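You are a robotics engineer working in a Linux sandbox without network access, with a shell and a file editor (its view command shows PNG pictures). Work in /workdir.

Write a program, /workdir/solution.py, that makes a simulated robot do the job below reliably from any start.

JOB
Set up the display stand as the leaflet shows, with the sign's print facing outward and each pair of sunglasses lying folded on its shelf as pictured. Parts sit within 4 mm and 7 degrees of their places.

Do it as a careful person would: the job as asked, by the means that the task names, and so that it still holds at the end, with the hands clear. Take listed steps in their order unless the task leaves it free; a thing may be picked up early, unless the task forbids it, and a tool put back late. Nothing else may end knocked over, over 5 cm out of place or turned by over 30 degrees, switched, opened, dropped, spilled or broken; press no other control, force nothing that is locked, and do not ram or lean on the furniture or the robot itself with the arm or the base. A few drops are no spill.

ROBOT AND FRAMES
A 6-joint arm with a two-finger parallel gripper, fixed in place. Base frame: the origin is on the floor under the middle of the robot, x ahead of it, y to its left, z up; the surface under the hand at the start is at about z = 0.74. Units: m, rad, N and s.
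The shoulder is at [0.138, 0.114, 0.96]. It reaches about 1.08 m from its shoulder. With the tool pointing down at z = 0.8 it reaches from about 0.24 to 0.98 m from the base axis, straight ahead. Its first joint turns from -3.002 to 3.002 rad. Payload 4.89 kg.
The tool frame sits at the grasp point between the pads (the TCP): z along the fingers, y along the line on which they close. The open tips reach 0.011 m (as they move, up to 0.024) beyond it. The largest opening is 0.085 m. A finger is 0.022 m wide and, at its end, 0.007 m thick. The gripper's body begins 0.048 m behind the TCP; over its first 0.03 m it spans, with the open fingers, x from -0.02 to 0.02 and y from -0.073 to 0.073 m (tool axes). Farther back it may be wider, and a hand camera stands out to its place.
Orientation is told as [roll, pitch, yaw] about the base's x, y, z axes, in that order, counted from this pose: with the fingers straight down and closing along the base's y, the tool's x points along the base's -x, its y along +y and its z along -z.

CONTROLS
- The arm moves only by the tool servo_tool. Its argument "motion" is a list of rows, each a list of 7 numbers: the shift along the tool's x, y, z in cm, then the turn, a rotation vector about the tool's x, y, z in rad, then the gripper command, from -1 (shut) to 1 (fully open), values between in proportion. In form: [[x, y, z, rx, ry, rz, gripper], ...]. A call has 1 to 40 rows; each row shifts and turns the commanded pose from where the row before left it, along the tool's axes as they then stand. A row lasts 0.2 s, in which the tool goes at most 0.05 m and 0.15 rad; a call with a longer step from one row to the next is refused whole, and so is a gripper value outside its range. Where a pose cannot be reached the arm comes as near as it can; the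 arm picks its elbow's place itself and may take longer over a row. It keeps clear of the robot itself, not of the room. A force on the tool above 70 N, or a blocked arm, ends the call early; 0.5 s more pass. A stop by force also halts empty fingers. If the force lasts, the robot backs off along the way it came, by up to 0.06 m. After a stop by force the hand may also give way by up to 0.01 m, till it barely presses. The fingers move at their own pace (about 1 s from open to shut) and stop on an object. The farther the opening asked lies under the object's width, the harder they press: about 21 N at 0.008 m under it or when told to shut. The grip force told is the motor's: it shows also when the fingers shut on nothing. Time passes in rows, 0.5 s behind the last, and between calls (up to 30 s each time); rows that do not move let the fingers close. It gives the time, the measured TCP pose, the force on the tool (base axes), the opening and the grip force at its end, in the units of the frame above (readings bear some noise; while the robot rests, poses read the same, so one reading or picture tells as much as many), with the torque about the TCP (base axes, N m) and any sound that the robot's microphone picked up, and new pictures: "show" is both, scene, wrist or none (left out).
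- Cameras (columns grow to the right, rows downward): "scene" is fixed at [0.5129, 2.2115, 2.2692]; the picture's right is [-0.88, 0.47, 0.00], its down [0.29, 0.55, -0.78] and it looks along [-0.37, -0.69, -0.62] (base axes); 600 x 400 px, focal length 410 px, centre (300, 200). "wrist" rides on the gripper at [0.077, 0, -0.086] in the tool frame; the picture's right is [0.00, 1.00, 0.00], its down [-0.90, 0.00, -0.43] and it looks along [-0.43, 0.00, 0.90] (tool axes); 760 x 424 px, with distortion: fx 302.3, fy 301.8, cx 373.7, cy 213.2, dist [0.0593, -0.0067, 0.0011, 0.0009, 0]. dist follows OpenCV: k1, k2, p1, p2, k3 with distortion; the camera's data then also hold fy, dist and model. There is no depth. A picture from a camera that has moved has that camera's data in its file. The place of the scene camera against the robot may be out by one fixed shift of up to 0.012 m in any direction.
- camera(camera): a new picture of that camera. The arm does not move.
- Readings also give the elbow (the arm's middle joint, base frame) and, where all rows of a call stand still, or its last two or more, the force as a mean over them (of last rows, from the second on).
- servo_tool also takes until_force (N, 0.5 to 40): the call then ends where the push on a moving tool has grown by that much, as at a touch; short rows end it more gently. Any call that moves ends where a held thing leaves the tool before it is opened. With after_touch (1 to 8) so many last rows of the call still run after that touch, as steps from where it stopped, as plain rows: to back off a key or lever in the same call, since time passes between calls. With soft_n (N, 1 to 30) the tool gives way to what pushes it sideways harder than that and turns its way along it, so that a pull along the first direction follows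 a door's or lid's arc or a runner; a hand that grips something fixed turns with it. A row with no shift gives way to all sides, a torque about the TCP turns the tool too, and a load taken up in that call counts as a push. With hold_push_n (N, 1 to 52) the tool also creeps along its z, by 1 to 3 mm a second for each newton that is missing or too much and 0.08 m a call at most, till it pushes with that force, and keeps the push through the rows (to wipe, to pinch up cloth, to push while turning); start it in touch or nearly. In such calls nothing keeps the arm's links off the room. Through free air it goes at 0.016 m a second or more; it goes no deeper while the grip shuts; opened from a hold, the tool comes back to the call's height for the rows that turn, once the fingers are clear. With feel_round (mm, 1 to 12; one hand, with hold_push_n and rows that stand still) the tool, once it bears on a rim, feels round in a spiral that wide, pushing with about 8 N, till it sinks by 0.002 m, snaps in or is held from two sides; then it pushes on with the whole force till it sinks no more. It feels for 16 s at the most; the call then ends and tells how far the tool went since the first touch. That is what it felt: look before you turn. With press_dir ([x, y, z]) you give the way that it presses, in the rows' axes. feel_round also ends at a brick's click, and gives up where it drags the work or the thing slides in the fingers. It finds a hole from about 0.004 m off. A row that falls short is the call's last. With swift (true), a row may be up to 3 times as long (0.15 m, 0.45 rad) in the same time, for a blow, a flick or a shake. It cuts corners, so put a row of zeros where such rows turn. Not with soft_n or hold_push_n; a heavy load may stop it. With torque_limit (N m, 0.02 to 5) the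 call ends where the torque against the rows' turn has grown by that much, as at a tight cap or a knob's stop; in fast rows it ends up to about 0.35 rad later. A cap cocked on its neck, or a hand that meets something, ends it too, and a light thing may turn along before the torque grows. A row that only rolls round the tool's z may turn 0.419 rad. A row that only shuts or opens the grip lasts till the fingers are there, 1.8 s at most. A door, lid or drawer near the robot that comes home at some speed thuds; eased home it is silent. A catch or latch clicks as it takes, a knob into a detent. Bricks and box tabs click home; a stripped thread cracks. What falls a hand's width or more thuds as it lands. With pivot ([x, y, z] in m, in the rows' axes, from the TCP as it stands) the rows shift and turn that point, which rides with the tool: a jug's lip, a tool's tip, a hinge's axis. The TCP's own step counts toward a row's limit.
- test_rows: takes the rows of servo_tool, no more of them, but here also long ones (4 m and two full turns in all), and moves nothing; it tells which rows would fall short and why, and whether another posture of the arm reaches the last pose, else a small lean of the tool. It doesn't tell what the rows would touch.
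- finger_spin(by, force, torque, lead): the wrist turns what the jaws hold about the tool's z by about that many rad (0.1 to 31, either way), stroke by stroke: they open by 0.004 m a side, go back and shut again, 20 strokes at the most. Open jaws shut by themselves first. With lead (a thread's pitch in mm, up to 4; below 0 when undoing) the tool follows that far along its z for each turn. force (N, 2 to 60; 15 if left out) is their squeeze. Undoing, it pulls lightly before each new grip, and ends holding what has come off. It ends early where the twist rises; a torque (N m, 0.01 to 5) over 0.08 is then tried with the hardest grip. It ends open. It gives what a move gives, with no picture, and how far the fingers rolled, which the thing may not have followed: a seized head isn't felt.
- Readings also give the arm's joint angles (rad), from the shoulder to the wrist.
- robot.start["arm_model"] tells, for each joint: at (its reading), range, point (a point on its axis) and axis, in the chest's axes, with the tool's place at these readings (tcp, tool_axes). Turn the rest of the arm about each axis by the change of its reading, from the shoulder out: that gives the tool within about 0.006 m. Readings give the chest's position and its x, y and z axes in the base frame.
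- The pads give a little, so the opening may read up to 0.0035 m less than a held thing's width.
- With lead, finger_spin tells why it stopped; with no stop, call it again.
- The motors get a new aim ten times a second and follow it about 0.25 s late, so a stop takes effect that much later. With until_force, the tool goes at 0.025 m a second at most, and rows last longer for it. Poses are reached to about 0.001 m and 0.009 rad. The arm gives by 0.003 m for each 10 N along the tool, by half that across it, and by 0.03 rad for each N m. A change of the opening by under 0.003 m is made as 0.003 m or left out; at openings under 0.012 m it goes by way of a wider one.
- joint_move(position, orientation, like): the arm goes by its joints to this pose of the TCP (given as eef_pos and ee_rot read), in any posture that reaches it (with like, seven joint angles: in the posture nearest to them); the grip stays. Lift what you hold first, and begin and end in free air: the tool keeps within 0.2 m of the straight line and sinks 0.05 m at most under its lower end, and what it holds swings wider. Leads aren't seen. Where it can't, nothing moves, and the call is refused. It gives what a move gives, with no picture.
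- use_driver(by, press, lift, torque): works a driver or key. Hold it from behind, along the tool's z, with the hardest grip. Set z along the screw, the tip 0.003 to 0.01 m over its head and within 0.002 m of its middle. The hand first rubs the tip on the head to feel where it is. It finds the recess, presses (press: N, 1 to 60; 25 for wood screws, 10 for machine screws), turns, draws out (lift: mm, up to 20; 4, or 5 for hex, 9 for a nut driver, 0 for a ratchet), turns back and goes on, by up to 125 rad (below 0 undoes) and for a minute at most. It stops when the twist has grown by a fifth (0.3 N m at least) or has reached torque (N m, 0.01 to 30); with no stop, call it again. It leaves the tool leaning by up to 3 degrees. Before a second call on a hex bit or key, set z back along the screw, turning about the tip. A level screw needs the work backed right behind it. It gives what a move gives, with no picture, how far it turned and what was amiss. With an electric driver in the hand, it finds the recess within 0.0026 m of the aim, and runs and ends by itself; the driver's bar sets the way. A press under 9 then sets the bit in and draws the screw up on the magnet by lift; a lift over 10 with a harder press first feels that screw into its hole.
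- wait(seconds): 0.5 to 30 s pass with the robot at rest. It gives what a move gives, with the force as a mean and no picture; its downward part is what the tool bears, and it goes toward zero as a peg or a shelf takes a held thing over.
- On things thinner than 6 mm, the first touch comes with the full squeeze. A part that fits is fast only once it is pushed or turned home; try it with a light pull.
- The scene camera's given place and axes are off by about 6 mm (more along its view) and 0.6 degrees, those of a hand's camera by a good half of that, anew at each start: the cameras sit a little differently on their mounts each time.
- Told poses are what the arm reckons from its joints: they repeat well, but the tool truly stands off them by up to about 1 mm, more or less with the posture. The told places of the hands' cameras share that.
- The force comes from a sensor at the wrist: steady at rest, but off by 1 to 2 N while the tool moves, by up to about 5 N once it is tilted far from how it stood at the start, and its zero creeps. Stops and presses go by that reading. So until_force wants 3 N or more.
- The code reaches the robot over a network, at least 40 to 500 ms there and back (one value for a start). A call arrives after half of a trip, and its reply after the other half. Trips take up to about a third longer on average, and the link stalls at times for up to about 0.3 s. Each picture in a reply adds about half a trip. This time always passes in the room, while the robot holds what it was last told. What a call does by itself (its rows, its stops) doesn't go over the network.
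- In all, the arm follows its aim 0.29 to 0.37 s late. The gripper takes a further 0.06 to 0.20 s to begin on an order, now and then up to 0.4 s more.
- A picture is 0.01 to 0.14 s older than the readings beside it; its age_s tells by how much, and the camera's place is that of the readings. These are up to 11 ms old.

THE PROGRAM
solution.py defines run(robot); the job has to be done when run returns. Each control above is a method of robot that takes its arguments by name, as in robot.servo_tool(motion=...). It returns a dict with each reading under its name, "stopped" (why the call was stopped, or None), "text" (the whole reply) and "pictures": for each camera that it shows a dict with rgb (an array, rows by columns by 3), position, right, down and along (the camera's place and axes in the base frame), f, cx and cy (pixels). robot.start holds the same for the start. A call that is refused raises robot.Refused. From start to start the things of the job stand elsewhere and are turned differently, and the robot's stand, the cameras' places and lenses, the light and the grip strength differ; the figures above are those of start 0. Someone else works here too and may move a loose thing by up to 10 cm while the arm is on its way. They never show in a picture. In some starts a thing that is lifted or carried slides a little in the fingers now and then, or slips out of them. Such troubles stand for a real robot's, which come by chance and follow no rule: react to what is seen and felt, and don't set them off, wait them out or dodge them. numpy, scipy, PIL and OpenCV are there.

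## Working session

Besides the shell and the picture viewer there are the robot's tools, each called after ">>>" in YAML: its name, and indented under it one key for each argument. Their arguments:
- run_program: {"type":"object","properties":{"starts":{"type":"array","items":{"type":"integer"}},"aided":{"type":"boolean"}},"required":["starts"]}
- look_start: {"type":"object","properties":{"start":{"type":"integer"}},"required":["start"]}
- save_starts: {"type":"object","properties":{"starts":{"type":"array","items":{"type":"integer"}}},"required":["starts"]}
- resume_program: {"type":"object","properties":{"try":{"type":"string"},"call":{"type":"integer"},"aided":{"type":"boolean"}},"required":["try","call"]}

Start 0 reads:
t: 0.0
eef_pos: [0.4638, -0.1131, 1.0736]
ee_rot: [0.0, 0.0, 0.0]
ft_force: [0.0, 0.0, 0.0]
torque: [0.0, 0.0, 0.0]
grip_width: 0.0852
finger_force: 0.2
joint angles: [-0.597, -0.215, 0.0, 1.937, 1.724, 1.571, -0.597]
elbow: [-0.011, 0.0569, 1.3751]
chest position: [0.0001, 0.0001, 0.9599]
chest axes: [[1.0, -0.0002, 0.0], [0.0002, 1.0, 0.0], [0.0, 0.0, 1.0]]
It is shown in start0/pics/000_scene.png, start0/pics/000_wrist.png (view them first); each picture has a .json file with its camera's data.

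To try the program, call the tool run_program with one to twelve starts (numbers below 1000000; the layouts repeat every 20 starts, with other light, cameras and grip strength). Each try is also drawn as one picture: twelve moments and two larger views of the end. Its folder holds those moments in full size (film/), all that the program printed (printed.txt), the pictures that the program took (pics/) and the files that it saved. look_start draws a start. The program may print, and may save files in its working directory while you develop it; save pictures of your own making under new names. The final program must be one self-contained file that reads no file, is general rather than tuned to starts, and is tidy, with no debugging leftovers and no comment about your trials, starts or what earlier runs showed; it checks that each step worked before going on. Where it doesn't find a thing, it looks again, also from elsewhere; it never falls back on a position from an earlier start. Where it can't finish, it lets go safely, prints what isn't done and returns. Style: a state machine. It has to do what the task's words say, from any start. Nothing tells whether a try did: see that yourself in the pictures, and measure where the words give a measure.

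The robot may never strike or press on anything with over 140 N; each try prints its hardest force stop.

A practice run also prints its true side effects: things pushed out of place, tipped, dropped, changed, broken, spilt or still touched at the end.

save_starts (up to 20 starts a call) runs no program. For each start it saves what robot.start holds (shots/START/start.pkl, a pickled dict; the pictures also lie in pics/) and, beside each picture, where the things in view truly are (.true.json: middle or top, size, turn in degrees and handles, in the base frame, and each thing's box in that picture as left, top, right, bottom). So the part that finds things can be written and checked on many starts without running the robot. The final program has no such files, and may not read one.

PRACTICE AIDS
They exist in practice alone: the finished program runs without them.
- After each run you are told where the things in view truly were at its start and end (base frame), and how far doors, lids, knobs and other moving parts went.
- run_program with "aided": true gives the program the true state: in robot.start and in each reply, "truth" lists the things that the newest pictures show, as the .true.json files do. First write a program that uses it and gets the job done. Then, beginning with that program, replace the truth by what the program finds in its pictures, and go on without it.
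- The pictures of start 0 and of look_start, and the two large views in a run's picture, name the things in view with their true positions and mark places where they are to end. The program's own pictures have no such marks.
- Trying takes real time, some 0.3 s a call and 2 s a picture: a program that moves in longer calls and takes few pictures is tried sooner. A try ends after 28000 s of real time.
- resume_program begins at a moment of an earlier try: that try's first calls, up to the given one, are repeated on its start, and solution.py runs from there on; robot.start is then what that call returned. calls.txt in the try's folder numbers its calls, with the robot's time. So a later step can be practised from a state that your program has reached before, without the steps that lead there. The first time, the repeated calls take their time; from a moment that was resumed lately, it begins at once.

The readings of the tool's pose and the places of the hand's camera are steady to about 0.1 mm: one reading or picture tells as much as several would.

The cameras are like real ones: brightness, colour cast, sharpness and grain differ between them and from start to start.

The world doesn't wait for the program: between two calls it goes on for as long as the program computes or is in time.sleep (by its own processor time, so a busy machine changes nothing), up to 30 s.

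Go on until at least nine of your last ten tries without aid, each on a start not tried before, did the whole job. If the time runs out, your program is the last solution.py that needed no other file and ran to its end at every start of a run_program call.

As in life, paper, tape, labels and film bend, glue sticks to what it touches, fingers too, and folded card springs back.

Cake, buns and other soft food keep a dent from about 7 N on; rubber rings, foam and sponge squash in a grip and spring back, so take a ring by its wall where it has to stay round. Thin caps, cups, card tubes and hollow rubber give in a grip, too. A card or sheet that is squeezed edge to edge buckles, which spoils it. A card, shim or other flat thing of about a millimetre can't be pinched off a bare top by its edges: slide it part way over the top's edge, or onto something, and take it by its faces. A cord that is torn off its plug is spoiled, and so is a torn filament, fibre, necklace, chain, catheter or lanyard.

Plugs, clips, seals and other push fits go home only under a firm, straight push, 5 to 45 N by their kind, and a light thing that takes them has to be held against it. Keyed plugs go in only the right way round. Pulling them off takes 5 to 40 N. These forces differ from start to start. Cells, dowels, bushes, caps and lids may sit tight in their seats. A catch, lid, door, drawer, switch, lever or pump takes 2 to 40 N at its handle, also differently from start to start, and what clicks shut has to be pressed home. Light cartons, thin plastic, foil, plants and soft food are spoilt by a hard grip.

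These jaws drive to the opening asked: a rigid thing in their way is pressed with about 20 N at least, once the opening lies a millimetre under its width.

```bash
cd /workdir; ls -laR . | head -50; cat start0/pics/*.json; nproc; python3 -V
```

```text
.:
total 16
drwxr-xr-x  4 agent agent 4096 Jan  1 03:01 .
drwxr-xr-x 22 root  root  4096 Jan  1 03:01 ..
drwxr-xr-x  2 agent agent 4096 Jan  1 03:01 pics
drwxr-xr-x  3 agent agent 4096 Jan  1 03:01 start0

./pics:
total 8
drwxr-xr-x 2 agent agent 4096 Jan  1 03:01 .
drwxr-xr-x 4 agent agent 4096 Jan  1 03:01 ..

./start0:
total 12
drwxr-xr-x 3 agent agent 4096 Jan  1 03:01 .
drwxr-xr-x 4 agent agent 4096 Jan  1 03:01 ..
drwxr-xr-x 2 agent agent 4096 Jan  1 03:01 pics

./start0/pics:
total 824
drwxr-xr-x 2 agent agent   4096 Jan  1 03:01 .
drwxr-xr-x 3 agent agent   4096 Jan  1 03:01 ..
-rw-r--r-- 1 agent agent    198 Jan  1  1970 000_scene.json
-rw-r--r-- 1 agent agent 353512 Jan  1  1970 000_scene.png
-rw-r--r-- 1 agent agent    276 Jan  1  1970 000_wrist.json
-rw-r--r-- 1 agent agent 469779 Jan  1  1970 000_wrist.png
{"position": [0.5129, 2.2115, 2.2692], "right": [-0.8835, 0.4685, 0.0], "down": [0.2918, 0.5502, -0.7824], "along": [-0.3666, -0.6912, -0.6227], "f": 410.3, "cx": 300.0, "cy": 200.0, "age_s": 0.048}{"position": [0.3869, -0.1118, 1.1598], "right": [-0.0004, 1.0, -0.0012], "down": [0.9027, 0.0009, 0.4305], "along": [0.4304, -0.0009, -0.9027], "f": 302.3, "cx": 373.7, "cy": 213.2, "fy": 301.8, "dist": [0.0593, -0.0067, 0.0011, 0.0009, 0], "model": "radial", "age_s": 0.049}2
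Python 3.13.15
```

View /workdir/start0/pics/000_scene.png

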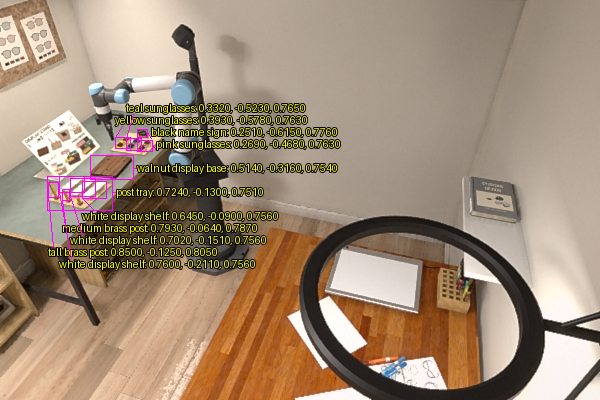

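View /workdir/start0/pics/000_wrist.png

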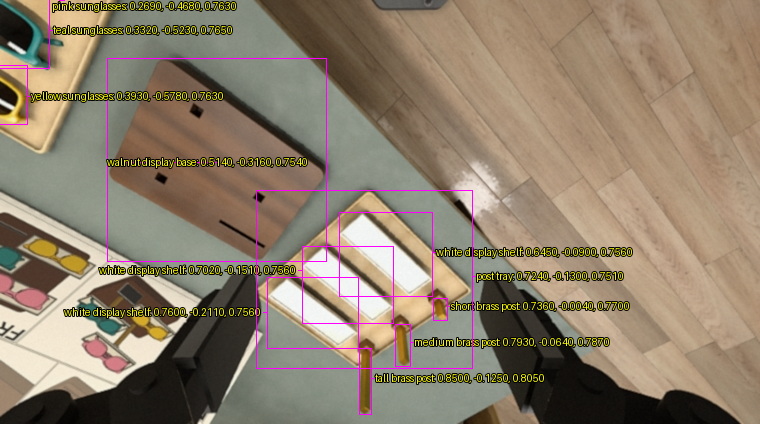

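>>> save_starts:
  starts: [0,1,2,3,4,5,6,7,8,9,10,11,12,13,14,15,16,17,18,19]

```text
shots/0: start.pkl, pics/000_scene.true.json, pics/000_wrist.true.json
shots/1: start.pkl, pics/000_scene.true.json, pics/000_wrist.true.json
shots/2: start.pkl, pics/000_scene.true.json, pics/000_wrist.true.json
shots/3: start.pkl, pics/000_scene.true.json, pics/000_wrist.true.json
shots/4: start.pkl, pics/000_scene.true.json, pics/000_wrist.true.json
shots/5: start.pkl, pics/000_scene.true.json, pics/000_wrist.true.json
shots/6: start.pkl, pics/000_scene.true.json, pics/000_wrist.true.json
shots/7: start.pkl, pics/000_scene.true.json, pics/000_wrist.true.json
shots/8: start.pkl, pics/000_scene.true.json, pics/000_wrist.true.json
shots/9: start.pkl, pics/000_scene.true.json, pics/000_wrist.true.json
shots/10: start.pkl, pics/000_scene.true.json, pics/000_wrist.true.json
shots/11: start.pkl, pics/000_scene.true.json, pics/000_wrist.true.json
shots/12: start.pkl, pics/000_scene.true.json, pics/000_wrist.true.json
shots/13: start.pkl, pics/000_scene.true.json, pics/000_wrist.true.json
shots/14: start.pkl, pics/000_scene.true.json, pics/000_wrist.true.json
shots/15: start.pkl, pics/000_scene.true.json, pics/000_wrist.true.json
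shots/16: start.pkl, pics/000_scene.true.json, pics/000_wrist.true.json
shots/17: start.pkl, pics/000_scene.true.json, pics/000_wrist.true.json
shots/18: start.pkl, pics/000_scene.true.json, pics/000_wrist.true.json
shots/19: start.pkl, pics/000_scene.true.json, pics/000_wrist.true.json
```

>>> look_start:
  start: 1

```text
t: 0.0
eef_pos: [0.527, -0.1803, 1.0408]
ee_rot: [0.002, 0.0, 0.0]
ft_force: [0.0, 0.0, 0.0]
torque: [0.0, 0.0, 0.0]
grip_width: 0.0851
finger_force: 0.0
joint angles: [-0.639, 0.01, 0.0, 1.824, 1.833, 1.571, -0.639]
elbow: [0.0682, 0.0029, 1.3849]
chest position: [0.0001, 0.0001, 0.9599]
chest axes: [[1.0, -0.0002, 0.0], [0.0002, 1.0, 0.0], [0.0, 0.0, 1.0]]
pictures: runs/002_start1/pics/000_scene.png, runs/002_start1/pics/000_wrist.png
```

```bash
cd /workdir; ls -R shots/0 runs; cat shots/0/pics/*.true.json; python3 -c "
import pickle
d=pickle.load(open('shots/0/start.pkl','rb'))
for k,v in d.items():
    if k=='pictures':
        for c,p in v.items(): print(c,{a:(b if a!='rgb' else b.shape) for a,b in p.items()})
    else: print(k,v)
"
```

```text
runs:
002_start1

runs/002_start1:
pics

runs/002_start1/pics:
000_scene.json
000_scene.png
000_wrist.json
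000_wrist.png

shots/0:
pics
start.pkl

shots/0/pics:
000_scene.json
000_scene.png
000_scene.true.json
000_wrist.json
000_wrist.png
000_wrist.true.json
{"time_s": 0.0, "things": [{"name": "walnut display base", "centre": [0.514, -0.316, 0.754], "size": [0.22, 0.18, 0.028], "yaw": 52.0, "tilt": 0, "foot_top_z": [0.74, 0.768], "box": [90, 155, 133, 179]}, {"name": "short brass post", "centre": [0.736, -0.004, 0.77], "size": [0.012, 0.012, 0.05], "yaw": -136.0, "tilt": 0, "foot_top_z": [0.745, 0.795]}, {"name": "white display shelf", "centre": [0.645, -0.09, 0.756], "size": [0.158, 0.048, 0.022], "yaw": -136.0, "tilt": 0, "foot_top_z": [0.745, 0.767], "box": [82, 181, 106, 198]}, {"name": "yellow sunglasses", "centre": [0.393, -0.578, 0.763], "size": [0.144, 0.041, 0.021], "yaw": -131.0, "tilt": 1, "foot_top_z": [0.752, 0.774], "box": [115, 137, 130, 148]}, {"name": "medium brass post", "centre": [0.793, -0.064, 0.787], "size": [0.012, 0.012, 0.085], "yaw": -136.0, "tilt": 0, "foot_top_z": [0.745, 0.83], "box": [62, 189, 69, 200]}, {"name": "white display shelf", "centre": [0.702, -0.151, 0.756], "size": [0.158, 0.048, 0.022], "yaw": -136.0, "tilt": 0, "foot_top_z": [0.745, 0.767], "box": [70, 178, 95, 196]}, {"name": "teal sunglasses", "centre": [0.332, -0.523, 0.765], "size": [0.143, 0.043, 0.025], "yaw": -131.0, "tilt": 0, "foot_top_z": [0.752, 0.777], "box": [126, 138, 141, 150]}, {"name": "tall brass post", "centre": [0.85, -0.125, 0.805], "size": [0.012, 0.012, 0.12], "yaw": -136.0, "tilt": 0, "foot_top_z": [0.745, 0.865], "box": [48, 182, 58, 197]}, {"name": "white display shelf", "centre": [0.76, -0.211, 0.756], "size": [0.158, 0.048, 0.022], "yaw": -136.0, "tilt": 0, "foot_top_z": [0.745, 0.767], "box": [59, 176, 84, 192]}, {"name": "pink sunglasses", "centre": [0.269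, -0.468, 0.763], "size": [0.144, 0.041, 0.021], "yaw": -131.0, "tilt": 1, "foot_top_z": [0.752, 0.774], "box": [137, 140, 152, 151]}, {"name": "black name sign", "centre": [0.251, -0.615, 0.776], "size": [0.07, 0.005, 0.062], "yaw": 139.0, "tilt": 0, "foot_top_z": [0.745, 0.807], "box": [137, 129, 147, 137]}, {"name": "post tray", "centre": [0.724, -0.13, 0.751], "size": [0.25, 0.27, 0.023], "yaw": -136.0, "tilt": 0, "foot_top_z": [0.74, 0.763], "box": [47, 176, 112, 210]}]}{"time_s": 0.0, "things": [{"name": "walnut display base", "centre": [0.514, -0.316, 0.754], "size": [0.22, 0.18, 0.028], "yaw": 52.0, "tilt": 0, "foot_top_z": [0.74, 0.768], "box": [107, 58, 326, 261]}, {"name": "short brass post", "centre": [0.736, -0.004, 0.77], "size": [0.012, 0.012, 0.05], "yaw": -136.0, "tilt": 0, "foot_top_z": [0.745, 0.795], "box": [433, 298, 447, 320]}, {"name": "white display shelf", "centre": [0.645, -0.09, 0.756], "size": [0.158, 0.048, 0.022], "yaw": -136.0, "tilt": 0, "foot_top_z": [0.745, 0.767], "box": [339, 212, 432, 296]}, {"name": "yellow sunglasses", "centre": [0.393, -0.578, 0.763], "size": [0.144, 0.041, 0.021], "yaw": -131.0, "tilt": 1, "foot_top_z": [0.752, 0.774], "box": [-33, 65, 27, 124]}, {"name": "medium brass post", "centre": [0.793, -0.064, 0.787], "size": [0.012, 0.012, 0.085], "yaw": -136.0, "tilt": 0, "foot_top_z": [0.745, 0.83], "box": [395, 324, 410, 366]}, {"name": "white display shelf", "centre": [0.702, -0.151, 0.756], "size": [0.158, 0.048, 0.022], "yaw": -136.0, "tilt": 0, "foot_top_z": [0.745, 0.767], "box": [302, 246, 393, 323]}, {"name": "teal sunglasses", "centre": [0.332, -0.523, 0.765], "size": [0.143, 0.043, 0.025], "yaw": -131.0, "tilt": 0, "foot_top_z": [0.752, 0.777], "box": [-36, -5, 49, 68]}, {"name": "tall brass post", "centre": [0.85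, -0.125, 0.805], "size": [0.012, 0.012, 0.12], "yaw": -136.0, "tilt": 0, "foot_top_z": [0.745, 0.865], "box": [359, 348, 371, 414]}, {"name": "white display shelf", "centre": [0.76, -0.211, 0.756], "size": [0.158, 0.048, 0.022], "yaw": -136.0, "tilt": 0, "foot_top_z": [0.745, 0.767], "box": [267, 277, 358, 348]}, {"name": "pink sunglasses", "centre": [0.269, -0.468, 0.763], "size": [0.144, 0.041, 0.021], "yaw": -131.0, "tilt": 1, "foot_top_z": [0.752, 0.774], "box": [52, -9, 76, -1]}, {"name": "black name sign", "centre": [0.251, -0.615, 0.776], "size": [0.07, 0.005, 0.062], "yaw": 139.0, "tilt": 0, "foot_top_z": [0.745, 0.807]}, {"name": "post tray", "centre": [0.724, -0.13, 0.751], "size": [0.25, 0.27, 0.023], "yaw": -136.0, "tilt": 0, "foot_top_z": [0.74, 0.763], "box": [256, 190, 472, 368]}]}stopped None
text t: 0.0
eef_pos: [0.4638, -0.1131, 1.0736]
ee_rot: [0.0, 0.0, 0.0]
ft_force: [0.0, 0.0, 0.0]
torque: [0.0, 0.0, 0.0]
grip_width: 0.0852
finger_force: 0.2
joint angles: [-0.597, -0.215, 0.0, 1.937, 1.724, 1.571, -0.597]
elbow: [-0.011, 0.0569, 1.3751]
chest position: [0.0001, 0.0001, 0.9599]
chest axes: [[1.0, -0.0002, 0.0], [0.0002, 1.0, 0.0], [0.0, 0.0, 1.0]]
t 0.0
eef_pos [0.4638, -0.1131, 1.0736]
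ee_rot [0.0, 0.0, 0.0]
ft_force [0.0, 0.0, 0.0]
torque [0.0, 0.0, 0.0]
grip_width 0.0852
finger_force 0.2
joint angles [-0.597, -0.215, 0.0, 1.937, 1.724, 1.571, -0.597]
elbow [-0.011, 0.0569, 1.3751]
chest position [0.0001, 0.0001, 0.9599]
chest axes [[1.0, -0.0002, 0.0], [0.0002, 1.0, 0.0], [0.0, 0.0, 1.0]]
scene {'position': array([0.5129, 2.2115, 2.2692]), 'right': array([-0.8835,  0.4685,  0.    ]), 'down': array([ 0.2918,  0.5502, -0.7824]), 'along': array([-0.3666, -0.6912, -0.6227]), 'f': 410.3, 'cx': 300.0, 'cy': 200.0, 'age_s': 0.048, 'rgb': (400, 600, 3)}
wrist {'position': array([ 0.3869, -0.1118,  1.1598]), 'right': array([-4.0e-04,  1.0e+00, -1.2e-03]), 'down': array([9.027e-01, 9.000e-04, 4.305e-01]), 'along': array([ 4.304e-01, -9.000e-04, -9.027e-01]), 'f': 302.3, 'cx': 373.7, 'cy': 213.2, 'fy': 301.8, 'dist': array([ 0.0593, -0.0067,  0.0011,  0.0009,  0.    ]), 'model': 'radial', 'age_s': 0.049, 'rgb': (424, 760, 3)}
arm_model {'at': [-0.59778, -0.21398, 0.0, 1.93766, 1.72404, 1.57115, -0.59743], 'range': [[-2.96706, 2.96706], [-1.65806, 1.95477], [0.0, 0.0], [0.03491, 2.86234], [-1.15192, 4.76475], [-2.96706, 2.96706], [-3.05433, 3.05433]], 'point': [[0.06, 0.0, 0.0], [0.1377, 0.1141, 0.0], [0.1377, 0.1141, 0.0], [-0.0107, 0.0566, 0.4153], [0.3096, -0.1615, 0.3556], [0.3811, -0.0565, 0.3556], [0.4637, -0.1128, 0.2556]], 'axis': [[0.0, 0.0, 1.0], [0.5628, 0.8266, 0.0], [0.0, 0.0, 0.0], [0.5628, 0.8266, 0.0], [-0.5628, -0.8266, 0.0], [-0.8266, 0.5628, -0.0003], [0.0001, -0.0005, -1.0]], 'slides': [False, False, False, False, False, False, False], 'tcp': [0.4637, -0.1129, 0.1136], 'tool_axes': [[-1.0, 0.0004, -0.0001], [0.0003, 1.0, -0.0005], [0.0001, -0.0005, -1.0]]}
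```

View /workdir/runs/002_start1/pics/000_wrist.png

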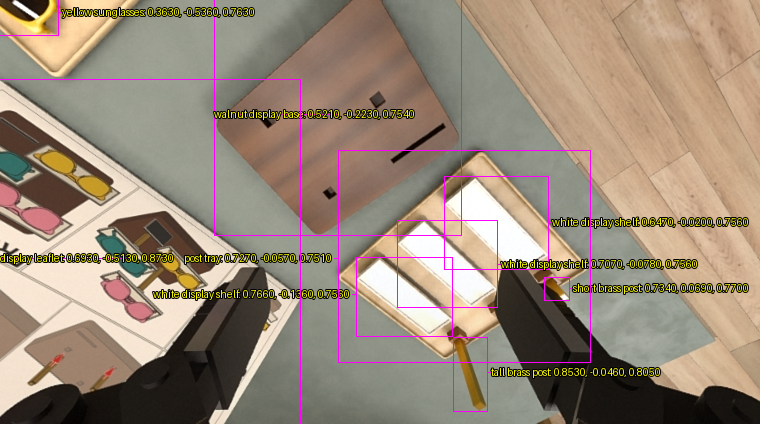

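View /workdir/runs/002_start1/pics/000_scene.png

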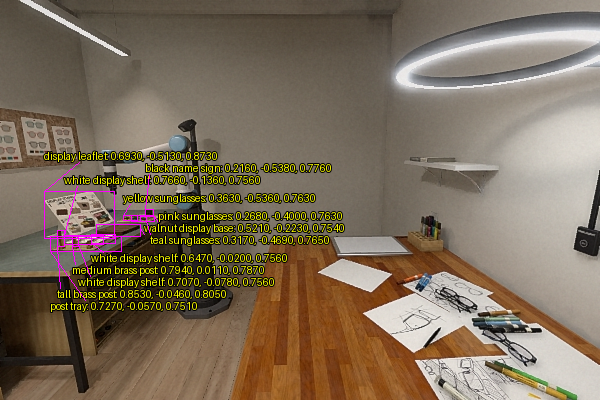

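```bash
cd /workdir; mkdir -p dev; cat > dev/lay.py <<'E'
import json,pickle,numpy as np,cv2
for s in range(20):
    d=pickle.load(open(f'shots/{s}/start.pkl','rb'))
    th={}
    for c in('scene','wrist'):
        for t in json.load(open(f'shots/{s}/pics/000_{c}.true.json'))['things']:
            th[(t['name'],tuple(t['centre']))]=t
    print('START',s,d['eef_pos'],d['ee_rot'],d['chest position'],d['scene']['position'],d['wrist']['f'],d['wrist']['dist'])
    for k in sorted(th):
        t=th[k];print('   ',t['name'],t['centre'],t['size'],t['yaw'],t['tilt'],{a:b for a,b in t.items() if a not in('name','centre','size','yaw','tilt','box','foot_top_z')})
for c,n in(('wrist',0),('wrist',10)):
    ims=[pickle.load(open(f'shots/{s}/start.pkl','rb'))[c]['rgb'][...,::-1].copy() for s in range(n,n+10)]
    for i,im in enumerate(ims): cv2.putText(im,str(n+i),(10,30),0,1,(0,0,255),2)
    cv2.imwrite(f'dev/m_{c}{n}.png',np.vstack([np.hstack(ims[i:i+2]) for i in range(0,10,2)]))
ims=[pickle.load(open(f'shots/{s}/start.pkl','rb'))['scene']['rgb'][...,::-1].copy() for s in range(20)]
cv2.imwrite('dev/m_scene.png',np.vstack([np.hstack(ims[i:i+4]) for i in range(0,20,4)]))
E
python3 dev/lay.py
```

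```text
Traceback (most recent call last):
  File "/workdir/dev/lay.py", line 8, in <module>
    print('START',s,d['eef_pos'],d['ee_rot'],d['chest position'],d['scene']['position'],d['wrist']['f'],d['wrist']['dist'])
                                                                 ~^^^^^^^^^
KeyError: 'scene'
```

View /workdir/dev/m_wrist0.png

```text
The path /workdir/dev/m_wrist0.png does not exist. Please provide a valid path.
```

View /workdir/dev/m_wrist10.png

```text
The path /workdir/dev/m_wrist10.png does not exist. Please provide a valid path.
```

View /workdir/dev/m_scene.png

```text
The path /workdir/dev/m_scene.png does not exist. Please provide a valid path.
```

```bash
cd /workdir; sed -i "s/d\['scene'\]/d['pictures']['scene']/g; s/d\['wrist'\]/d['pictures']['wrist']/g; s/'rb'))\[c\]/'rb'))['pictures'][c]/; s/'rb'))\['scene'\]/'rb'))['pictures']['scene']/" dev/lay.py; python3 dev/lay.py
```

```text
START 0 [0.4638, -0.1131, 1.0736] [0.0, 0.0, 0.0] [0.0001, 0.0001, 0.9599] [0.5129 2.2115 2.2692] 302.3 [ 0.0593 -0.0067  0.0011  0.0009  0.    ]
    black name sign [0.251, -0.615, 0.776] [0.07, 0.005, 0.062] 139.0 0 {}
    medium brass post [0.793, -0.064, 0.787] [0.012, 0.012, 0.085] -136.0 0 {}
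    pink sunglasses [0.269, -0.468, 0.763] [0.144, 0.041, 0.021] -131.0 1 {}
    post tray [0.724, -0.13, 0.751] [0.25, 0.27, 0.023] -136.0 0 {}
    short brass post [0.736, -0.004, 0.77] [0.012, 0.012, 0.05] -136.0 0 {}
    tall brass post [0.85, -0.125, 0.805] [0.012, 0.012, 0.12] -136.0 0 {}
    teal sunglasses [0.332, -0.523, 0.765] [0.143, 0.043, 0.025] -131.0 0 {}
    walnut display base [0.514, -0.316, 0.754] [0.22, 0.18, 0.028] 52.0 0 {}
    white display shelf [0.645, -0.09, 0.756] [0.158, 0.048, 0.022] -136.0 0 {}
    white display shelf [0.702, -0.151, 0.756] [0.158, 0.048, 0.022] -136.0 0 {}
    white display shelf [0.76, -0.211, 0.756] [0.158, 0.048, 0.022] -136.0 0 {}
    yellow sunglasses [0.393, -0.578, 0.763] [0.144, 0.041, 0.021] -131.0 1 {}
START 1 [0.527, -0.1803, 1.0408] [0.002, 0.0, 0.0] [0.0001, 0.0001, 0.9599] [0.9451 2.0753 1.3431] 302.3 [ 0.0593 -0.0067  0.0011  0.0009  0.    ]
    black name sign [0.216, -0.538, 0.776] [0.07, 0.005, 0.062] 125.0 0 {}
    display leaflet [0.693, -0.513, 0.873] [0.42, 0.193, 0.265] -137.0 0 {}
    medium brass post [0.794, 0.011, 0.787] [0.012, 0.012, 0.085] -134.0 0 {}
    pink sunglasses [0.268, -0.4, 0.763] [0.144, 0.041, 0.021] -145.0 1 {}
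    post tray [0.727, -0.057, 0.751] [0.25, 0.27, 0.023] -134.0 0 {}
    short brass post [0.734, 0.069, 0.77] [0.012, 0.012, 0.05] -134.0 0 {}
    tall brass post [0.853, -0.046, 0.805] [0.012, 0.012, 0.12] -134.0 0 {}
    teal sunglasses [0.317, -0.469, 0.765] [0.143, 0.043, 0.025] -145.0 0 {}
    walnut display base [0.521, -0.223, 0.754] [0.22, 0.18, 0.028] 126.0 0 {}
    white display shelf [0.647, -0.02, 0.756] [0.158, 0.048, 0.022] -134.0 0 {}
    white display shelf [0.707, -0.078, 0.756] [0.158, 0.048, 0.022] -134.0 0 {}
    white display shelf [0.766, -0.136, 0.756] [0.158, 0.048, 0.022] -134.0 0 {}
    yellow sunglasses [0.363, -0.536, 0.763] [0.144, 0.041, 0.021] -145.0 1 {}
START 2 [0.4015, -0.2867, 0.9945] [0.0, 0.002, 0.002] [-0.0001, 0.0, 0.96] [0.4918 2.3254 2.2953] 302.3 [ 0.0593 -0.0067  0.0011  0.0009  0.    ]
    black name sign [0.233, -0.487, 0.776] [0.07, 0.005, 0.062] 136.0 0 {}
    display leaflet [0.698, -0.418, 0.873] [0.42, 0.193, 0.265] -144.0 0 {}
    medium brass post [0.788, 0.068, 0.787] [0.012, 0.012, 0.085] -135.0 0 {}
    pink sunglasses [0.258, -0.342, 0.763] [0.144, 0.041, 0.021] -134.0 1 {}Traceback (most recent call last):
  File "/workdir/dev/lay.py", line 10, in <module>
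    t=th[k];print('   ',t['name'],t['centre'],t['size'],t['yaw'],t['tilt'],{a:b for a,b in t.items() if a not in('name','centre','size','yaw','tilt','box','foot_top_z')})
                                              ~^^^^^^^^
KeyError: 'size'
```

```bash
cd /workdir; sed -i "s/t\['size'\],t\['yaw'\],t\['tilt'\]/t.get('size'),t.get('yaw'),t.get('tilt')/" dev/lay.py; python3 dev/lay.py | sed 's/ {}//; s/ \[ 0.0593.*//' | grep -v "white display\|medium brass\|teal"
```

```text
START 0 [0.4638, -0.1131, 1.0736] [0.0, 0.0, 0.0] [0.0001, 0.0001, 0.9599] [0.5129 2.2115 2.2692] 302.3
    black name sign [0.251, -0.615, 0.776] [0.07, 0.005, 0.062] 139.0 0
    pink sunglasses [0.269, -0.468, 0.763] [0.144, 0.041, 0.021] -131.0 1
    post tray [0.724, -0.13, 0.751] [0.25, 0.27, 0.023] -136.0 0
    short brass post [0.736, -0.004, 0.77] [0.012, 0.012, 0.05] -136.0 0
    tall brass post [0.85, -0.125, 0.805] [0.012, 0.012, 0.12] -136.0 0
    walnut display base [0.514, -0.316, 0.754] [0.22, 0.18, 0.028] 52.0 0
    yellow sunglasses [0.393, -0.578, 0.763] [0.144, 0.041, 0.021] -131.0 1
START 1 [0.527, -0.1803, 1.0408] [0.002, 0.0, 0.0] [0.0001, 0.0001, 0.9599] [0.9451 2.0753 1.3431] 302.3
    black name sign [0.216, -0.538, 0.776] [0.07, 0.005, 0.062] 125.0 0
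    display leaflet [0.693, -0.513, 0.873] [0.42, 0.193, 0.265] -137.0 0
    pink sunglasses [0.268, -0.4, 0.763] [0.144, 0.041, 0.021] -145.0 1
    post tray [0.727, -0.057, 0.751] [0.25, 0.27, 0.023] -134.0 0
    short brass post [0.734, 0.069, 0.77] [0.012, 0.012, 0.05] -134.0 0
    tall brass post [0.853, -0.046, 0.805] [0.012, 0.012, 0.12] -134.0 0
    walnut display base [0.521, -0.223, 0.754] [0.22, 0.18, 0.028] 126.0 0
    yellow sunglasses [0.363, -0.536, 0.763] [0.144, 0.041, 0.021] -145.0 1
START 2 [0.4015, -0.2867, 0.9945] [0.0, 0.002, 0.002] [-0.0001, 0.0, 0.96] [0.4918 2.3254 2.2953] 302.3
    black name sign [0.233, -0.487, 0.776] [0.07, 0.005, 0.062] 136.0 0
    display leaflet [0.698, -0.418, 0.873] [0.42, 0.193, 0.265] -144.0 0
    pink sunglasses [0.258, -0.342, 0.763] [0.144, 0.041, 0.021] -134.0 1
    pink sunglasses inner arm [0.267, -0.346, 0.752] None None None {'handles': [[0.243, -0.371, 0.75]], 'moves': 'turns', 'axis': [0.72, -0.69, 0.0], 'pivot': [0.315, -0.304, 0.755], 'now': -0.0, 'shut_open': [0.0, 86.0]}
    pink sunglasses outer arm [0.262, -0.351, 0.748] None None None {'handles': [[0.287, -0.325, 0.746]], 'moves': 'turns', 'axis': [-0.72, 0.69, 0.0], 'pivot': [0.222, -0.4, 0.753], 'now': 0.7, 'shut_open': [0.0, 86.0]}
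    sample tray [0.297, -0.421, 0.749] [0.25, 0.27, 0.019] -134.0 0
    tall brass post [0.846, 0.009, 0.805] [0.012, 0.012, 0.12] -135.0 0
    walnut display base [0.503, -0.185, 0.754] [0.22, 0.18, 0.028] 14.0 0
    yellow sunglasses [0.376, -0.458, 0.763] [0.144, 0.041, 0.021] -134.0 1
    yellow sunglasses outer arm [0.381, -0.466, 0.748] None None None {'handles': [[0.406, -0.441, 0.746]], 'moves': 'turns', 'axis': [-0.72, 0.69, 0.0], 'pivot': [0.341, -0.516, 0.753], 'now': 0.7, 'shut_open': [0.0, 86.0]}
START 3 [0.5954, -0.0748, 1.0542] [0.002, -0.002, 0.002] [0.0, -0.0, 0.96] [-0.7673  2.5371  2.2997] 302.3
    black name sign [0.435, -0.264, 0.776] [0.07, 0.005, 0.062] 172.0 0
    display leaflet [0.749, 0.071, 0.873] [0.42, 0.193, 0.265] -97.0 0
    pink sunglasses [0.37, -0.131, 0.763] [0.144, 0.041, 0.021] -98.0 1
    sample tray [0.448, -0.172, 0.749] [0.25, 0.27, 0.019] -98.0 0
    tall brass post [0.554, 0.513, 0.805] [0.012, 0.012, 0.12] -96.0 0
    walnut display base [0.447, 0.128, 0.754] [0.22, 0.18, 0.028] -119.0 0
    yellow sunglasses [0.534, -0.155, 0.763] [0.144, 0.041, 0.021] -98.0 1
    yellow sunglasses inner arm [0.544, -0.153, 0.752] None None None {'handles': [[0.539, -0.188, 0.75]], 'moves': 'turns', 'axis': [0.99, -0.13, 0.0], 'pivot': [0.558, -0.09, 0.755], 'now': -0.0, 'shut_open': [0.0, 86.0]}
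START 4 [0.5024, -0.1399, 1.0108] [0.0, 0.0, 0.0] [-0.0, 0.0, 0.96] [0.6262 1.7774 2.2463] 302.3
    black name sign [0.193, -0.483, 0.776] [0.07, 0.005, 0.062] 126.0 0
    display leaflet [0.719, -0.447, 0.873] [0.42, 0.193, 0.265] -136.0 0
    pink sunglasses [0.242, -0.344, 0.763] [0.144, 0.041, 0.021] -144.0 1
    post tray [0.685, -0.035, 0.751] [0.25, 0.27, 0.023] -135.0 0
    short brass post [0.694, 0.091, 0.77] [0.012, 0.012, 0.05] -135.0 0
    tall brass post [0.811, -0.026, 0.805] [0.012, 0.012, 0.12] -135.0 0
    walnut display base [0.496, -0.254, 0.754] [0.22, 0.18, 0.028] 121.0 0
    yellow sunglasses [0.339, -0.478, 0.763] [0.144, 0.041, 0.021] -144.0 1
START 5 [0.5444, 0.0054, 0.9883] [0.0, -0.002, -0.002] [0.0002, 0.0, 0.9601] [0.1415 2.432  2.2244] 302.3
    black name sign [0.193, -0.492, 0.776] [0.07, 0.005, 0.062] 124.0 0
    pink sunglasses [0.246, -0.354, 0.763] [0.144, 0.041, 0.021] -145.0 1
    post tray [0.685, -0.035, 0.751] [0.25, 0.27, 0.023] -135.0 0
    short brass post [0.694, 0.091, 0.77] [0.012, 0.012, 0.05] -135.0 0
    tall brass post [0.811, -0.026, 0.805] [0.012, 0.012, 0.12] -135.0 0
    walnut display base [0.491, -0.245, 0.754] [0.22, 0.18, 0.028] -67.0 0
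    yellow sunglasses [0.34, -0.492, 0.763] [0.144, 0.041, 0.021] -145.0 1
START 6 [0.4885, -0.1941, 1.0517] [-0.002, 0.0, 0.0] [-0.0001, -0.0001, 0.9601] [0.5024 1.8447 1.9999] 302.3
    black name sign [0.176, -0.711, 0.776] [0.07, 0.005, 0.062] 144.0 0
    pink sunglasses [0.181, -0.564, 0.763] [0.144, 0.041, 0.021] -126.0 1
    post tray [0.652, -0.203, 0.751] [0.25, 0.27, 0.023] -136.0 0
    short brass post [0.662, -0.077, 0.77] [0.012, 0.012, 0.05] -136.0 0
    tall brass post [0.778, -0.196, 0.805] [0.012, 0.012, 0.12] -136.0 0
    walnut display base [0.417, -0.448, 0.754] [0.22, 0.18, 0.028] -47.0 0
    yellow sunglasses [0.314, -0.662, 0.763] [0.144, 0.041, 0.021] -126.0 1
START 7 [0.3955, -0.391, 0.9886] [0.001, 0.002, 0.0] [-0.0001, -0.0, 0.9601] [0.5701 1.6741 2.2219] 302.3
    black name sign [0.191, -0.67, 0.776] [0.07, 0.005, 0.062] 129.0 0
    pink sunglasses [0.234, -0.528, 0.763] [0.144, 0.041, 0.021] -141.0 1
    pink sunglasses outer arm [0.237, -0.538, 0.748] None None None {'handles': [[0.265, -0.516, 0.746]], 'moves': 'turns', 'axis': [-0.63, 0.78, 0.0], 'pivot': [0.191, -0.583, 0.753], 'now': 0.7, 'shut_open': [0.0, 86.0]}
    sample tray [0.263, -0.612, 0.749] [0.25, 0.27, 0.019] -141.0 0
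    short brass post [0.702, -0.042, 0.77] [0.012, 0.012, 0.05] -135.0 0
    tall brass post [0.819, -0.159, 0.805] [0.012, 0.012, 0.12] -135.0 0
    walnut display base [0.466, -0.358, 0.754] [0.22, 0.18, 0.028] -55.0 0
    yellow sunglasses [0.337, -0.658, 0.763] [0.144, 0.041, 0.021] -141.0 1
    yellow sunglasses inner arm [0.346, -0.664, 0.752] None None None {'handles': [[0.319, -0.686, 0.75]], 'moves': 'turns', 'axis': [0.63, -0.78, 0.0], 'pivot': [0.399, -0.628, 0.755], 'now': -0.0, 'shut_open': [0.0, 86.0]}
START 8 [0.2445, -0.4418, 1.0088] [-0.002, 0.002, 0.0] [-0.0001, 0.0, 0.96] [1.0967 2.7192 1.5754] 302.3
    black name sign [0.154, -0.624, 0.776] [0.07, 0.005, 0.062] 136.0 0
    pink sunglasses [0.18, -0.478, 0.763] [0.144, 0.041, 0.021] -134.0 1
    pink sunglasses inner arm [0.189, -0.483, 0.752] None None None {'handles': [[0.165, -0.508, 0.75]], 'moves': 'turns', 'axis': [0.72, -0.69, 0.0], 'pivot': [0.238, -0.441, 0.755], 'now': -0.0, 'shut_open': [0.0, 86.0]}
    sample tray [0.219, -0.558, 0.749] [0.25, 0.27, 0.019] -134.0 0
    tall brass post [0.783, -0.14, 0.805] [0.012, 0.012, 0.12] -140.0 0
    walnut display base [0.425, -0.319, 0.754] [0.22, 0.18, 0.028] 52.0 0
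    yellow sunglasses [0.298, -0.594, 0.763] [0.144, 0.041, 0.021] -134.0 1
    yellow sunglasses inner arm [0.308, -0.599, 0.752] None None None {'handles': [[0.283, -0.624, 0.75]], 'moves': 'turns', 'axis': [0.72, -0.69, 0.0], 'pivot': [0.356, -0.557, 0.755], 'now': -0.0, 'shut_open': [0.0, 86.0]}
    yellow sunglasses outer arm [0.303, -0.603, 0.748] None None None {'handles': [[0.328, -0.578, 0.746]], 'moves': 'turns', 'axis': [-0.72, 0.69, 0.0], 'pivot': [0.263, -0.653, 0.753], 'now': 0.7, 'shut_open': [0.0, 86.0]}
START 9 [0.5421, -0.1318, 1.0556] [0.0, 0.002, 0.0] [-0.0, 0.0001, 0.9599] [0.519  2.818  2.2353] 302.3
    black name sign [0.2, -0.501, 0.776] [0.07, 0.005, 0.062] 132.0 0
    display leaflet [0.706, -0.451, 0.873] [0.42, 0.193, 0.265] -126.0 0
    pink sunglasses [0.234, -0.357, 0.763] [0.144, 0.041, 0.021] -137.0 1
    post tray [0.679, -0.038, 0.751] [0.25, 0.27, 0.023] -136.0 0
    short brass post [0.688, 0.088, 0.77] [0.012, 0.012, 0.05] -136.0 0
    tall brass post [0.805, -0.03, 0.805] [0.012, 0.012, 0.12] -136.0 0
    walnut display base [0.49, -0.245, 0.754] [0.22, 0.18, 0.028] -79.0 0
    yellow sunglasses [0.346, -0.479, 0.763] [0.144, 0.041, 0.021] -137.0 1
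START 10 [0.2396, -0.4155, 1.0877] [0.0, 0.0, 0.0] [0.0001, -0.0002, 0.9601] [0.4097 2.2742 2.1886] 302.3
    black name sign [0.175, -0.61, 0.776] [0.07, 0.005, 0.062] 134.0 0
    pink sunglasses [0.204, -0.465, 0.763] [0.144, 0.041, 0.021] -136.0 1
    pink sunglasses inner arm [0.214, -0.47, 0.752] None None None {'handles': [[0.188, -0.494, 0.75]], 'moves': 'turns', 'axis': [0.7, -0.71, 0.0], 'pivot': [0.263, -0.429, 0.755], 'now': -0.0, 'shut_open': [0.0, 86.0]}
    sample tray [0.241, -0.546, 0.749] [0.25, 0.27, 0.019] -136.0 0
    tall brass post [0.776, -0.132, 0.805] [0.012, 0.012, 0.12] -135.0 0
    walnut display base [0.427, -0.332, 0.754] [0.22, 0.18, 0.028] -59.0 0
    yellow sunglasses [0.32, -0.584, 0.763] [0.144, 0.041, 0.021] -136.0 1
    yellow sunglasses inner arm [0.329, -0.589, 0.752] None None None {'handles': [[0.304, -0.614, 0.75]], 'moves': 'turns', 'axis': [0.7, -0.71, 0.0], 'pivot': [0.378, -0.549, 0.755], 'now': -0.0, 'shut_open': [0.0, 86.0]}
    yellow sunglasses outer arm [0.324, -0.593, 0.748] None None None {'handles': [[0.349, -0.569, 0.746]], 'moves': 'turns', 'axis': [-0.7, 0.71, 0.0], 'pivot': [0.283, -0.642, 0.753], 'now': 0.7, 'shut_open': [0.0, 86.0]}
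START 11 [0.4661, -0.169, 1.0476] [-0.002, -0.002, -0.001] [0.0, 0.0, 0.96] [0.6136 1.6441 2.3154] 302.3
    black name sign [0.259, -0.595, 0.776] [0.07, 0.005, 0.062] 131.0 0
    pink sunglasses [0.296, -0.451, 0.763] [0.144, 0.041, 0.021] -139.0 1
    post tray [0.755, -0.105, 0.751] [0.25, 0.27, 0.023] -137.0 0
    short brass post [0.768, 0.021, 0.77] [0.012, 0.012, 0.05] -137.0 0
    tall brass post [0.881, -0.101, 0.805] [0.012, 0.012, 0.12] -137.0 0
    walnut display base [0.524, -0.307, 0.754] [0.22, 0.18, 0.028] 28.0 0
    yellow sunglasses [0.405, -0.577, 0.763] [0.144, 0.041, 0.021] -139.0 1
START 12 [0.1699, -0.4023, 1.0634] [0.0, 0.0, 0.0] [0.0, 0.0002, 0.9602] [1.2089 1.369  2.0247] 302.3
    black name sign [0.198, -0.497, 0.776] [0.07, 0.005, 0.062] 129.0 0
    pink sunglasses [0.239, -0.356, 0.763] [0.144, 0.041, 0.021] -140.0 1
    pink sunglasses inner arm [0.249, -0.361, 0.752] None None None {'handles': [[0.221, -0.383, 0.75]], 'moves': 'turns', 'axis': [0.64, -0.77, 0.0], 'pivot': [0.301, -0.325, 0.755], 'now': -0.0, 'shut_open': [0.0, 86.0]}
    sample tray [0.269, -0.439, 0.749] [0.25, 0.27, 0.019] -141.0 0
    tall brass post [0.811, -0.026, 0.805] [0.012, 0.012, 0.12] -135.0 0
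    walnut display base [0.521, -0.24, 0.754] [0.22, 0.18, 0.028] -31.0 0
    yellow sunglasses [0.344, -0.484, 0.763] [0.144, 0.041, 0.021] -140.0 1
    yellow sunglasses inner arm [0.354, -0.49, 0.752] None None None {'handles': [[0.326, -0.512, 0.75]], 'moves': 'turns', 'axis': [0.64, -0.77, 0.0], 'pivot': [0.406, -0.453, 0.755], 'now': -0.0, 'shut_open': [0.0, 86.0]}
    yellow sunglasses outer arm [0.348, -0.494, 0.748] None None None {'handles': [[0.375, -0.471, 0.746]], 'moves': 'turns', 'axis': [-0.64, 0.77, 0.0], 'pivot': [0.303, -0.539, 0.753], 'now': 0.7, 'shut_open': [0.0, 86.0]}
START 13 [0.5965, -0.0762, 1.0384] [0.0, 0.0, 0.0] [0.0001, -0.0001, 0.96] [0.6756 1.877  2.0024] 302.3
    black name sign [0.204, -0.591, 0.776] [0.07, 0.005, 0.062] 137.0 0
    pink sunglasses [0.226, -0.445, 0.763] [0.144, 0.041, 0.021] -132.0 1
    post tray [0.685, -0.105, 0.751] [0.25, 0.27, 0.023] -135.0 0
    short brass post [0.694, 0.021, 0.77] [0.012, 0.012, 0.05] -135.0 0
    tall brass post [0.811, -0.097, 0.805] [0.012, 0.012, 0.12] -135.0 0
    walnut display base [0.485, -0.348, 0.754] [0.22, 0.18, 0.028] 138.0 0
    yellow sunglasses [0.347, -0.558, 0.763] [0.144, 0.041, 0.021] -132.0 1
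START 14 [0.3902, -0.3243, 1.0048] [0.0, 0.0, 0.002] [-0.0, 0.0, 0.96] [0.9098 2.4591 2.2781] 302.3
    black name sign [0.074, -0.601, 0.776] [0.07, 0.005, 0.062] 123.0 0
    display leaflet [0.599, -0.515, 0.873] [0.42, 0.193, 0.265] -131.0 0
    pink sunglasses [0.13, -0.464, 0.763] [0.144, 0.041, 0.021] -146.0 1
    post tray [0.58, -0.127, 0.751] [0.25, 0.27, 0.023] -135.0 0
    sample tray [0.151, -0.55, 0.749] [0.25, 0.27, 0.019] -147.0 0
    short brass post [0.588, -0.002, 0.77] [0.012, 0.012, 0.05] -135.0 0
    tall brass post [0.706, -0.119, 0.805] [0.012, 0.012, 0.12] -135.0 0
    walnut display base [0.381, -0.319, 0.754] [0.22, 0.18, 0.028] -129.0 0
    yellow sunglasses [0.221, -0.603, 0.763] [0.144, 0.041, 0.021] -146.0 1
    yellow sunglasses outer arm [0.224, -0.613, 0.748] None None None {'handles': [[0.253, -0.593, 0.746]], 'moves': 'turns', 'axis': [-0.55, 0.83, 0.0], 'pivot': [0.174, -0.653, 0.753], 'now': 0.7, 'shut_open': [0.0, 86.0]}
START 15 [0.4461, -0.0446, 0.9913] [0.0, 0.0, 0.0] [0.0001, 0.0001, 0.96] [-0.1558  2.0474  1.9802] 302.3
    post tray [0.612, -0.176, 0.751] [0.25, 0.27, 0.023] -133.0 0
    short brass post [0.615, -0.05, 0.77] [0.012, 0.012, 0.05] -133.0 0
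    tall brass post [0.737, -0.163, 0.805] [0.012, 0.012, 0.12] -133.0 0
    walnut display base [0.383, -0.364, 0.754] [0.22, 0.18, 0.028] -47.0 0
    yellow sunglasses [0.283, -0.611, 0.763] [0.144, 0.041, 0.021] -133.0 1
START 16 [0.2884, -0.3336, 1.0646] [0.0, 0.0, 0.0] [-0.0, -0.0, 0.9601] [0.4242 1.7845 2.2601] 302.3
    black name sign [0.21, -0.581, 0.776] [0.07, 0.005, 0.062] 135.0 0
    pink sunglasses [0.237, -0.435, 0.763] [0.144, 0.041, 0.021] -135.0 1
    sample tray [0.275, -0.515, 0.749] [0.25, 0.27, 0.019] -135.0 0
    tall brass post [0.811, -0.097, 0.805] [0.012, 0.012, 0.12] -135.0 0
    walnut display base [0.479, -0.316, 0.754] [0.22, 0.18, 0.028] 94.0 0
    yellow sunglasses [0.354, -0.553, 0.763] [0.144, 0.041, 0.021] -135.0 1
    yellow sunglasses inner arm [0.364, -0.557, 0.752] None None None {'handles': [[0.339, -0.582, 0.75]], 'moves': 'turns', 'axis': [0.71, -0.7, 0.0], 'pivot': [0.412, -0.516, 0.755], 'now': -0.0, 'shut_open': [0.0, 86.0]}
    yellow sunglasses outer arm [0.359, -0.562, 0.748] None None None {'handles': [[0.384, -0.537, 0.746]], 'moves': 'turns', 'axis': [-0.71, 0.7, 0.0], 'pivot': [0.318, -0.611, 0.753], 'now': 0.7, 'shut_open': [0.0, 86.0]}
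START 17 [0.1257, -0.5385, 1.019] [0.0, 0.0, 0.0] [0.0001, -0.0, 0.9598] [0.6141 1.5668 2.3069] 302.3
    black name sign [0.131, -0.573, 0.776] [0.07, 0.005, 0.062] 131.0 0
    pink sunglasses [0.167, -0.43, 0.763] [0.144, 0.041, 0.021] -138.0 1
    pink sunglasses inner arm [0.176, -0.435, 0.752] None None None {'handles': [[0.15, -0.458, 0.75]], 'moves': 'turns', 'axis': [0.67, -0.75, 0.0], 'pivot': [0.227, -0.397, 0.755], 'now': -0.0, 'shut_open': [0.0, 86.0]}
    sample tray [0.2, -0.512, 0.749] [0.25, 0.27, 0.019] -139.0 0
    tall brass post [0.751, -0.093, 0.805] [0.012, 0.012, 0.12] -137.0 0
    walnut display base [0.454, -0.312, 0.754] [0.22, 0.18, 0.028] 51.0 0
    yellow sunglasses [0.277, -0.554, 0.763] [0.144, 0.041, 0.021] -138.0 1
    yellow sunglasses inner arm [0.286, -0.56, 0.752] None None None {'handles': [[0.259, -0.583, 0.75]], 'moves': 'turns', 'axis': [0.67, -0.75, 0.0], 'pivot': [0.337, -0.521, 0.755], 'now': -0.0, 'shut_open': [0.0, 86.0]}
    yellow sunglasses outer arm [0.281, -0.563, 0.748] None None None {'handles': [[0.307, -0.54, 0.746]], 'moves': 'turns', 'axis': [-0.67, 0.75, 0.0], 'pivot': [0.237, -0.61, 0.753], 'now': 0.7, 'shut_open': [0.0, 86.0]}
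START 18 [0.5699, 0.0957, 1.0924] [0.0, 0.0, 0.0] [-0.0001, -0.0001, 0.9599] [0.1512 1.9365 2.1337] 302.3
    black name sign [0.152, -0.624, 0.776] [0.07, 0.005, 0.062] 126.0 0
    pink sunglasses [0.202, -0.485, 0.763] [0.144, 0.041, 0.021] -144.0 1
    post tray [0.65, -0.13, 0.751] [0.25, 0.27, 0.023] -141.0 0
    short brass post [0.671, -0.006, 0.77] [0.012, 0.012, 0.05] -141.0 0
    tall brass post [0.776, -0.134, 0.805] [0.012, 0.012, 0.12] -141.0 0
    walnut display base [0.467, -0.357, 0.754] [0.22, 0.18, 0.028] -135.0 0
    yellow sunglasses [0.299, -0.619, 0.763] [0.144, 0.041, 0.021] -144.0 1
START 19 [0.4773, -0.3319, 1.0141] [0.0, 0.0, 0.0] [0.0001, -0.0001, 0.9603] [1.0907 1.705  1.9605] 302.3
    black name sign [0.258, -0.495, 0.776] [0.07, 0.005, 0.062] 128.0 0
    display leaflet [0.821, -0.398, 0.873] [0.42, 0.193, 0.265] -144.0 0
    pink sunglasses [0.301, -0.354, 0.763] [0.144, 0.041, 0.021] -141.0 1
    pink sunglasses inner arm [0.31, -0.359, 0.752] None None None {'handles': [[0.282, -0.381, 0.75]], 'moves': 'turns', 'axis': [0.63, -0.78, 0.0], 'pivot': [0.363, -0.324, 0.755], 'now': -0.0, 'shut_open': [0.0, 86.0]}
    sample tray [0.33, -0.438, 0.749] [0.25, 0.27, 0.019] -142.0 0
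    short brass post [0.765, 0.089, 0.77] [0.012, 0.012, 0.05] -138.0 0
    tall brass post [0.876, -0.034, 0.805] [0.012, 0.012, 0.12] -138.0 0
    walnut display base [0.512, -0.241, 0.754] [0.22, 0.18, 0.028] 128.0 0
    yellow sunglasses [0.404, -0.484, 0.763] [0.144, 0.041, 0.021] -141.0 1
    yellow sunglasses outer arm [0.408, -0.493, 0.748] None None None {'handles': [[0.435, -0.471, 0.746]], 'moves': 'turns', 'axis': [-0.63, 0.78, 0.0], 'pivot': [0.362, -0.538, 0.753], 'now': 0.7, 'shut_open': [0.0, 86.0]}
```

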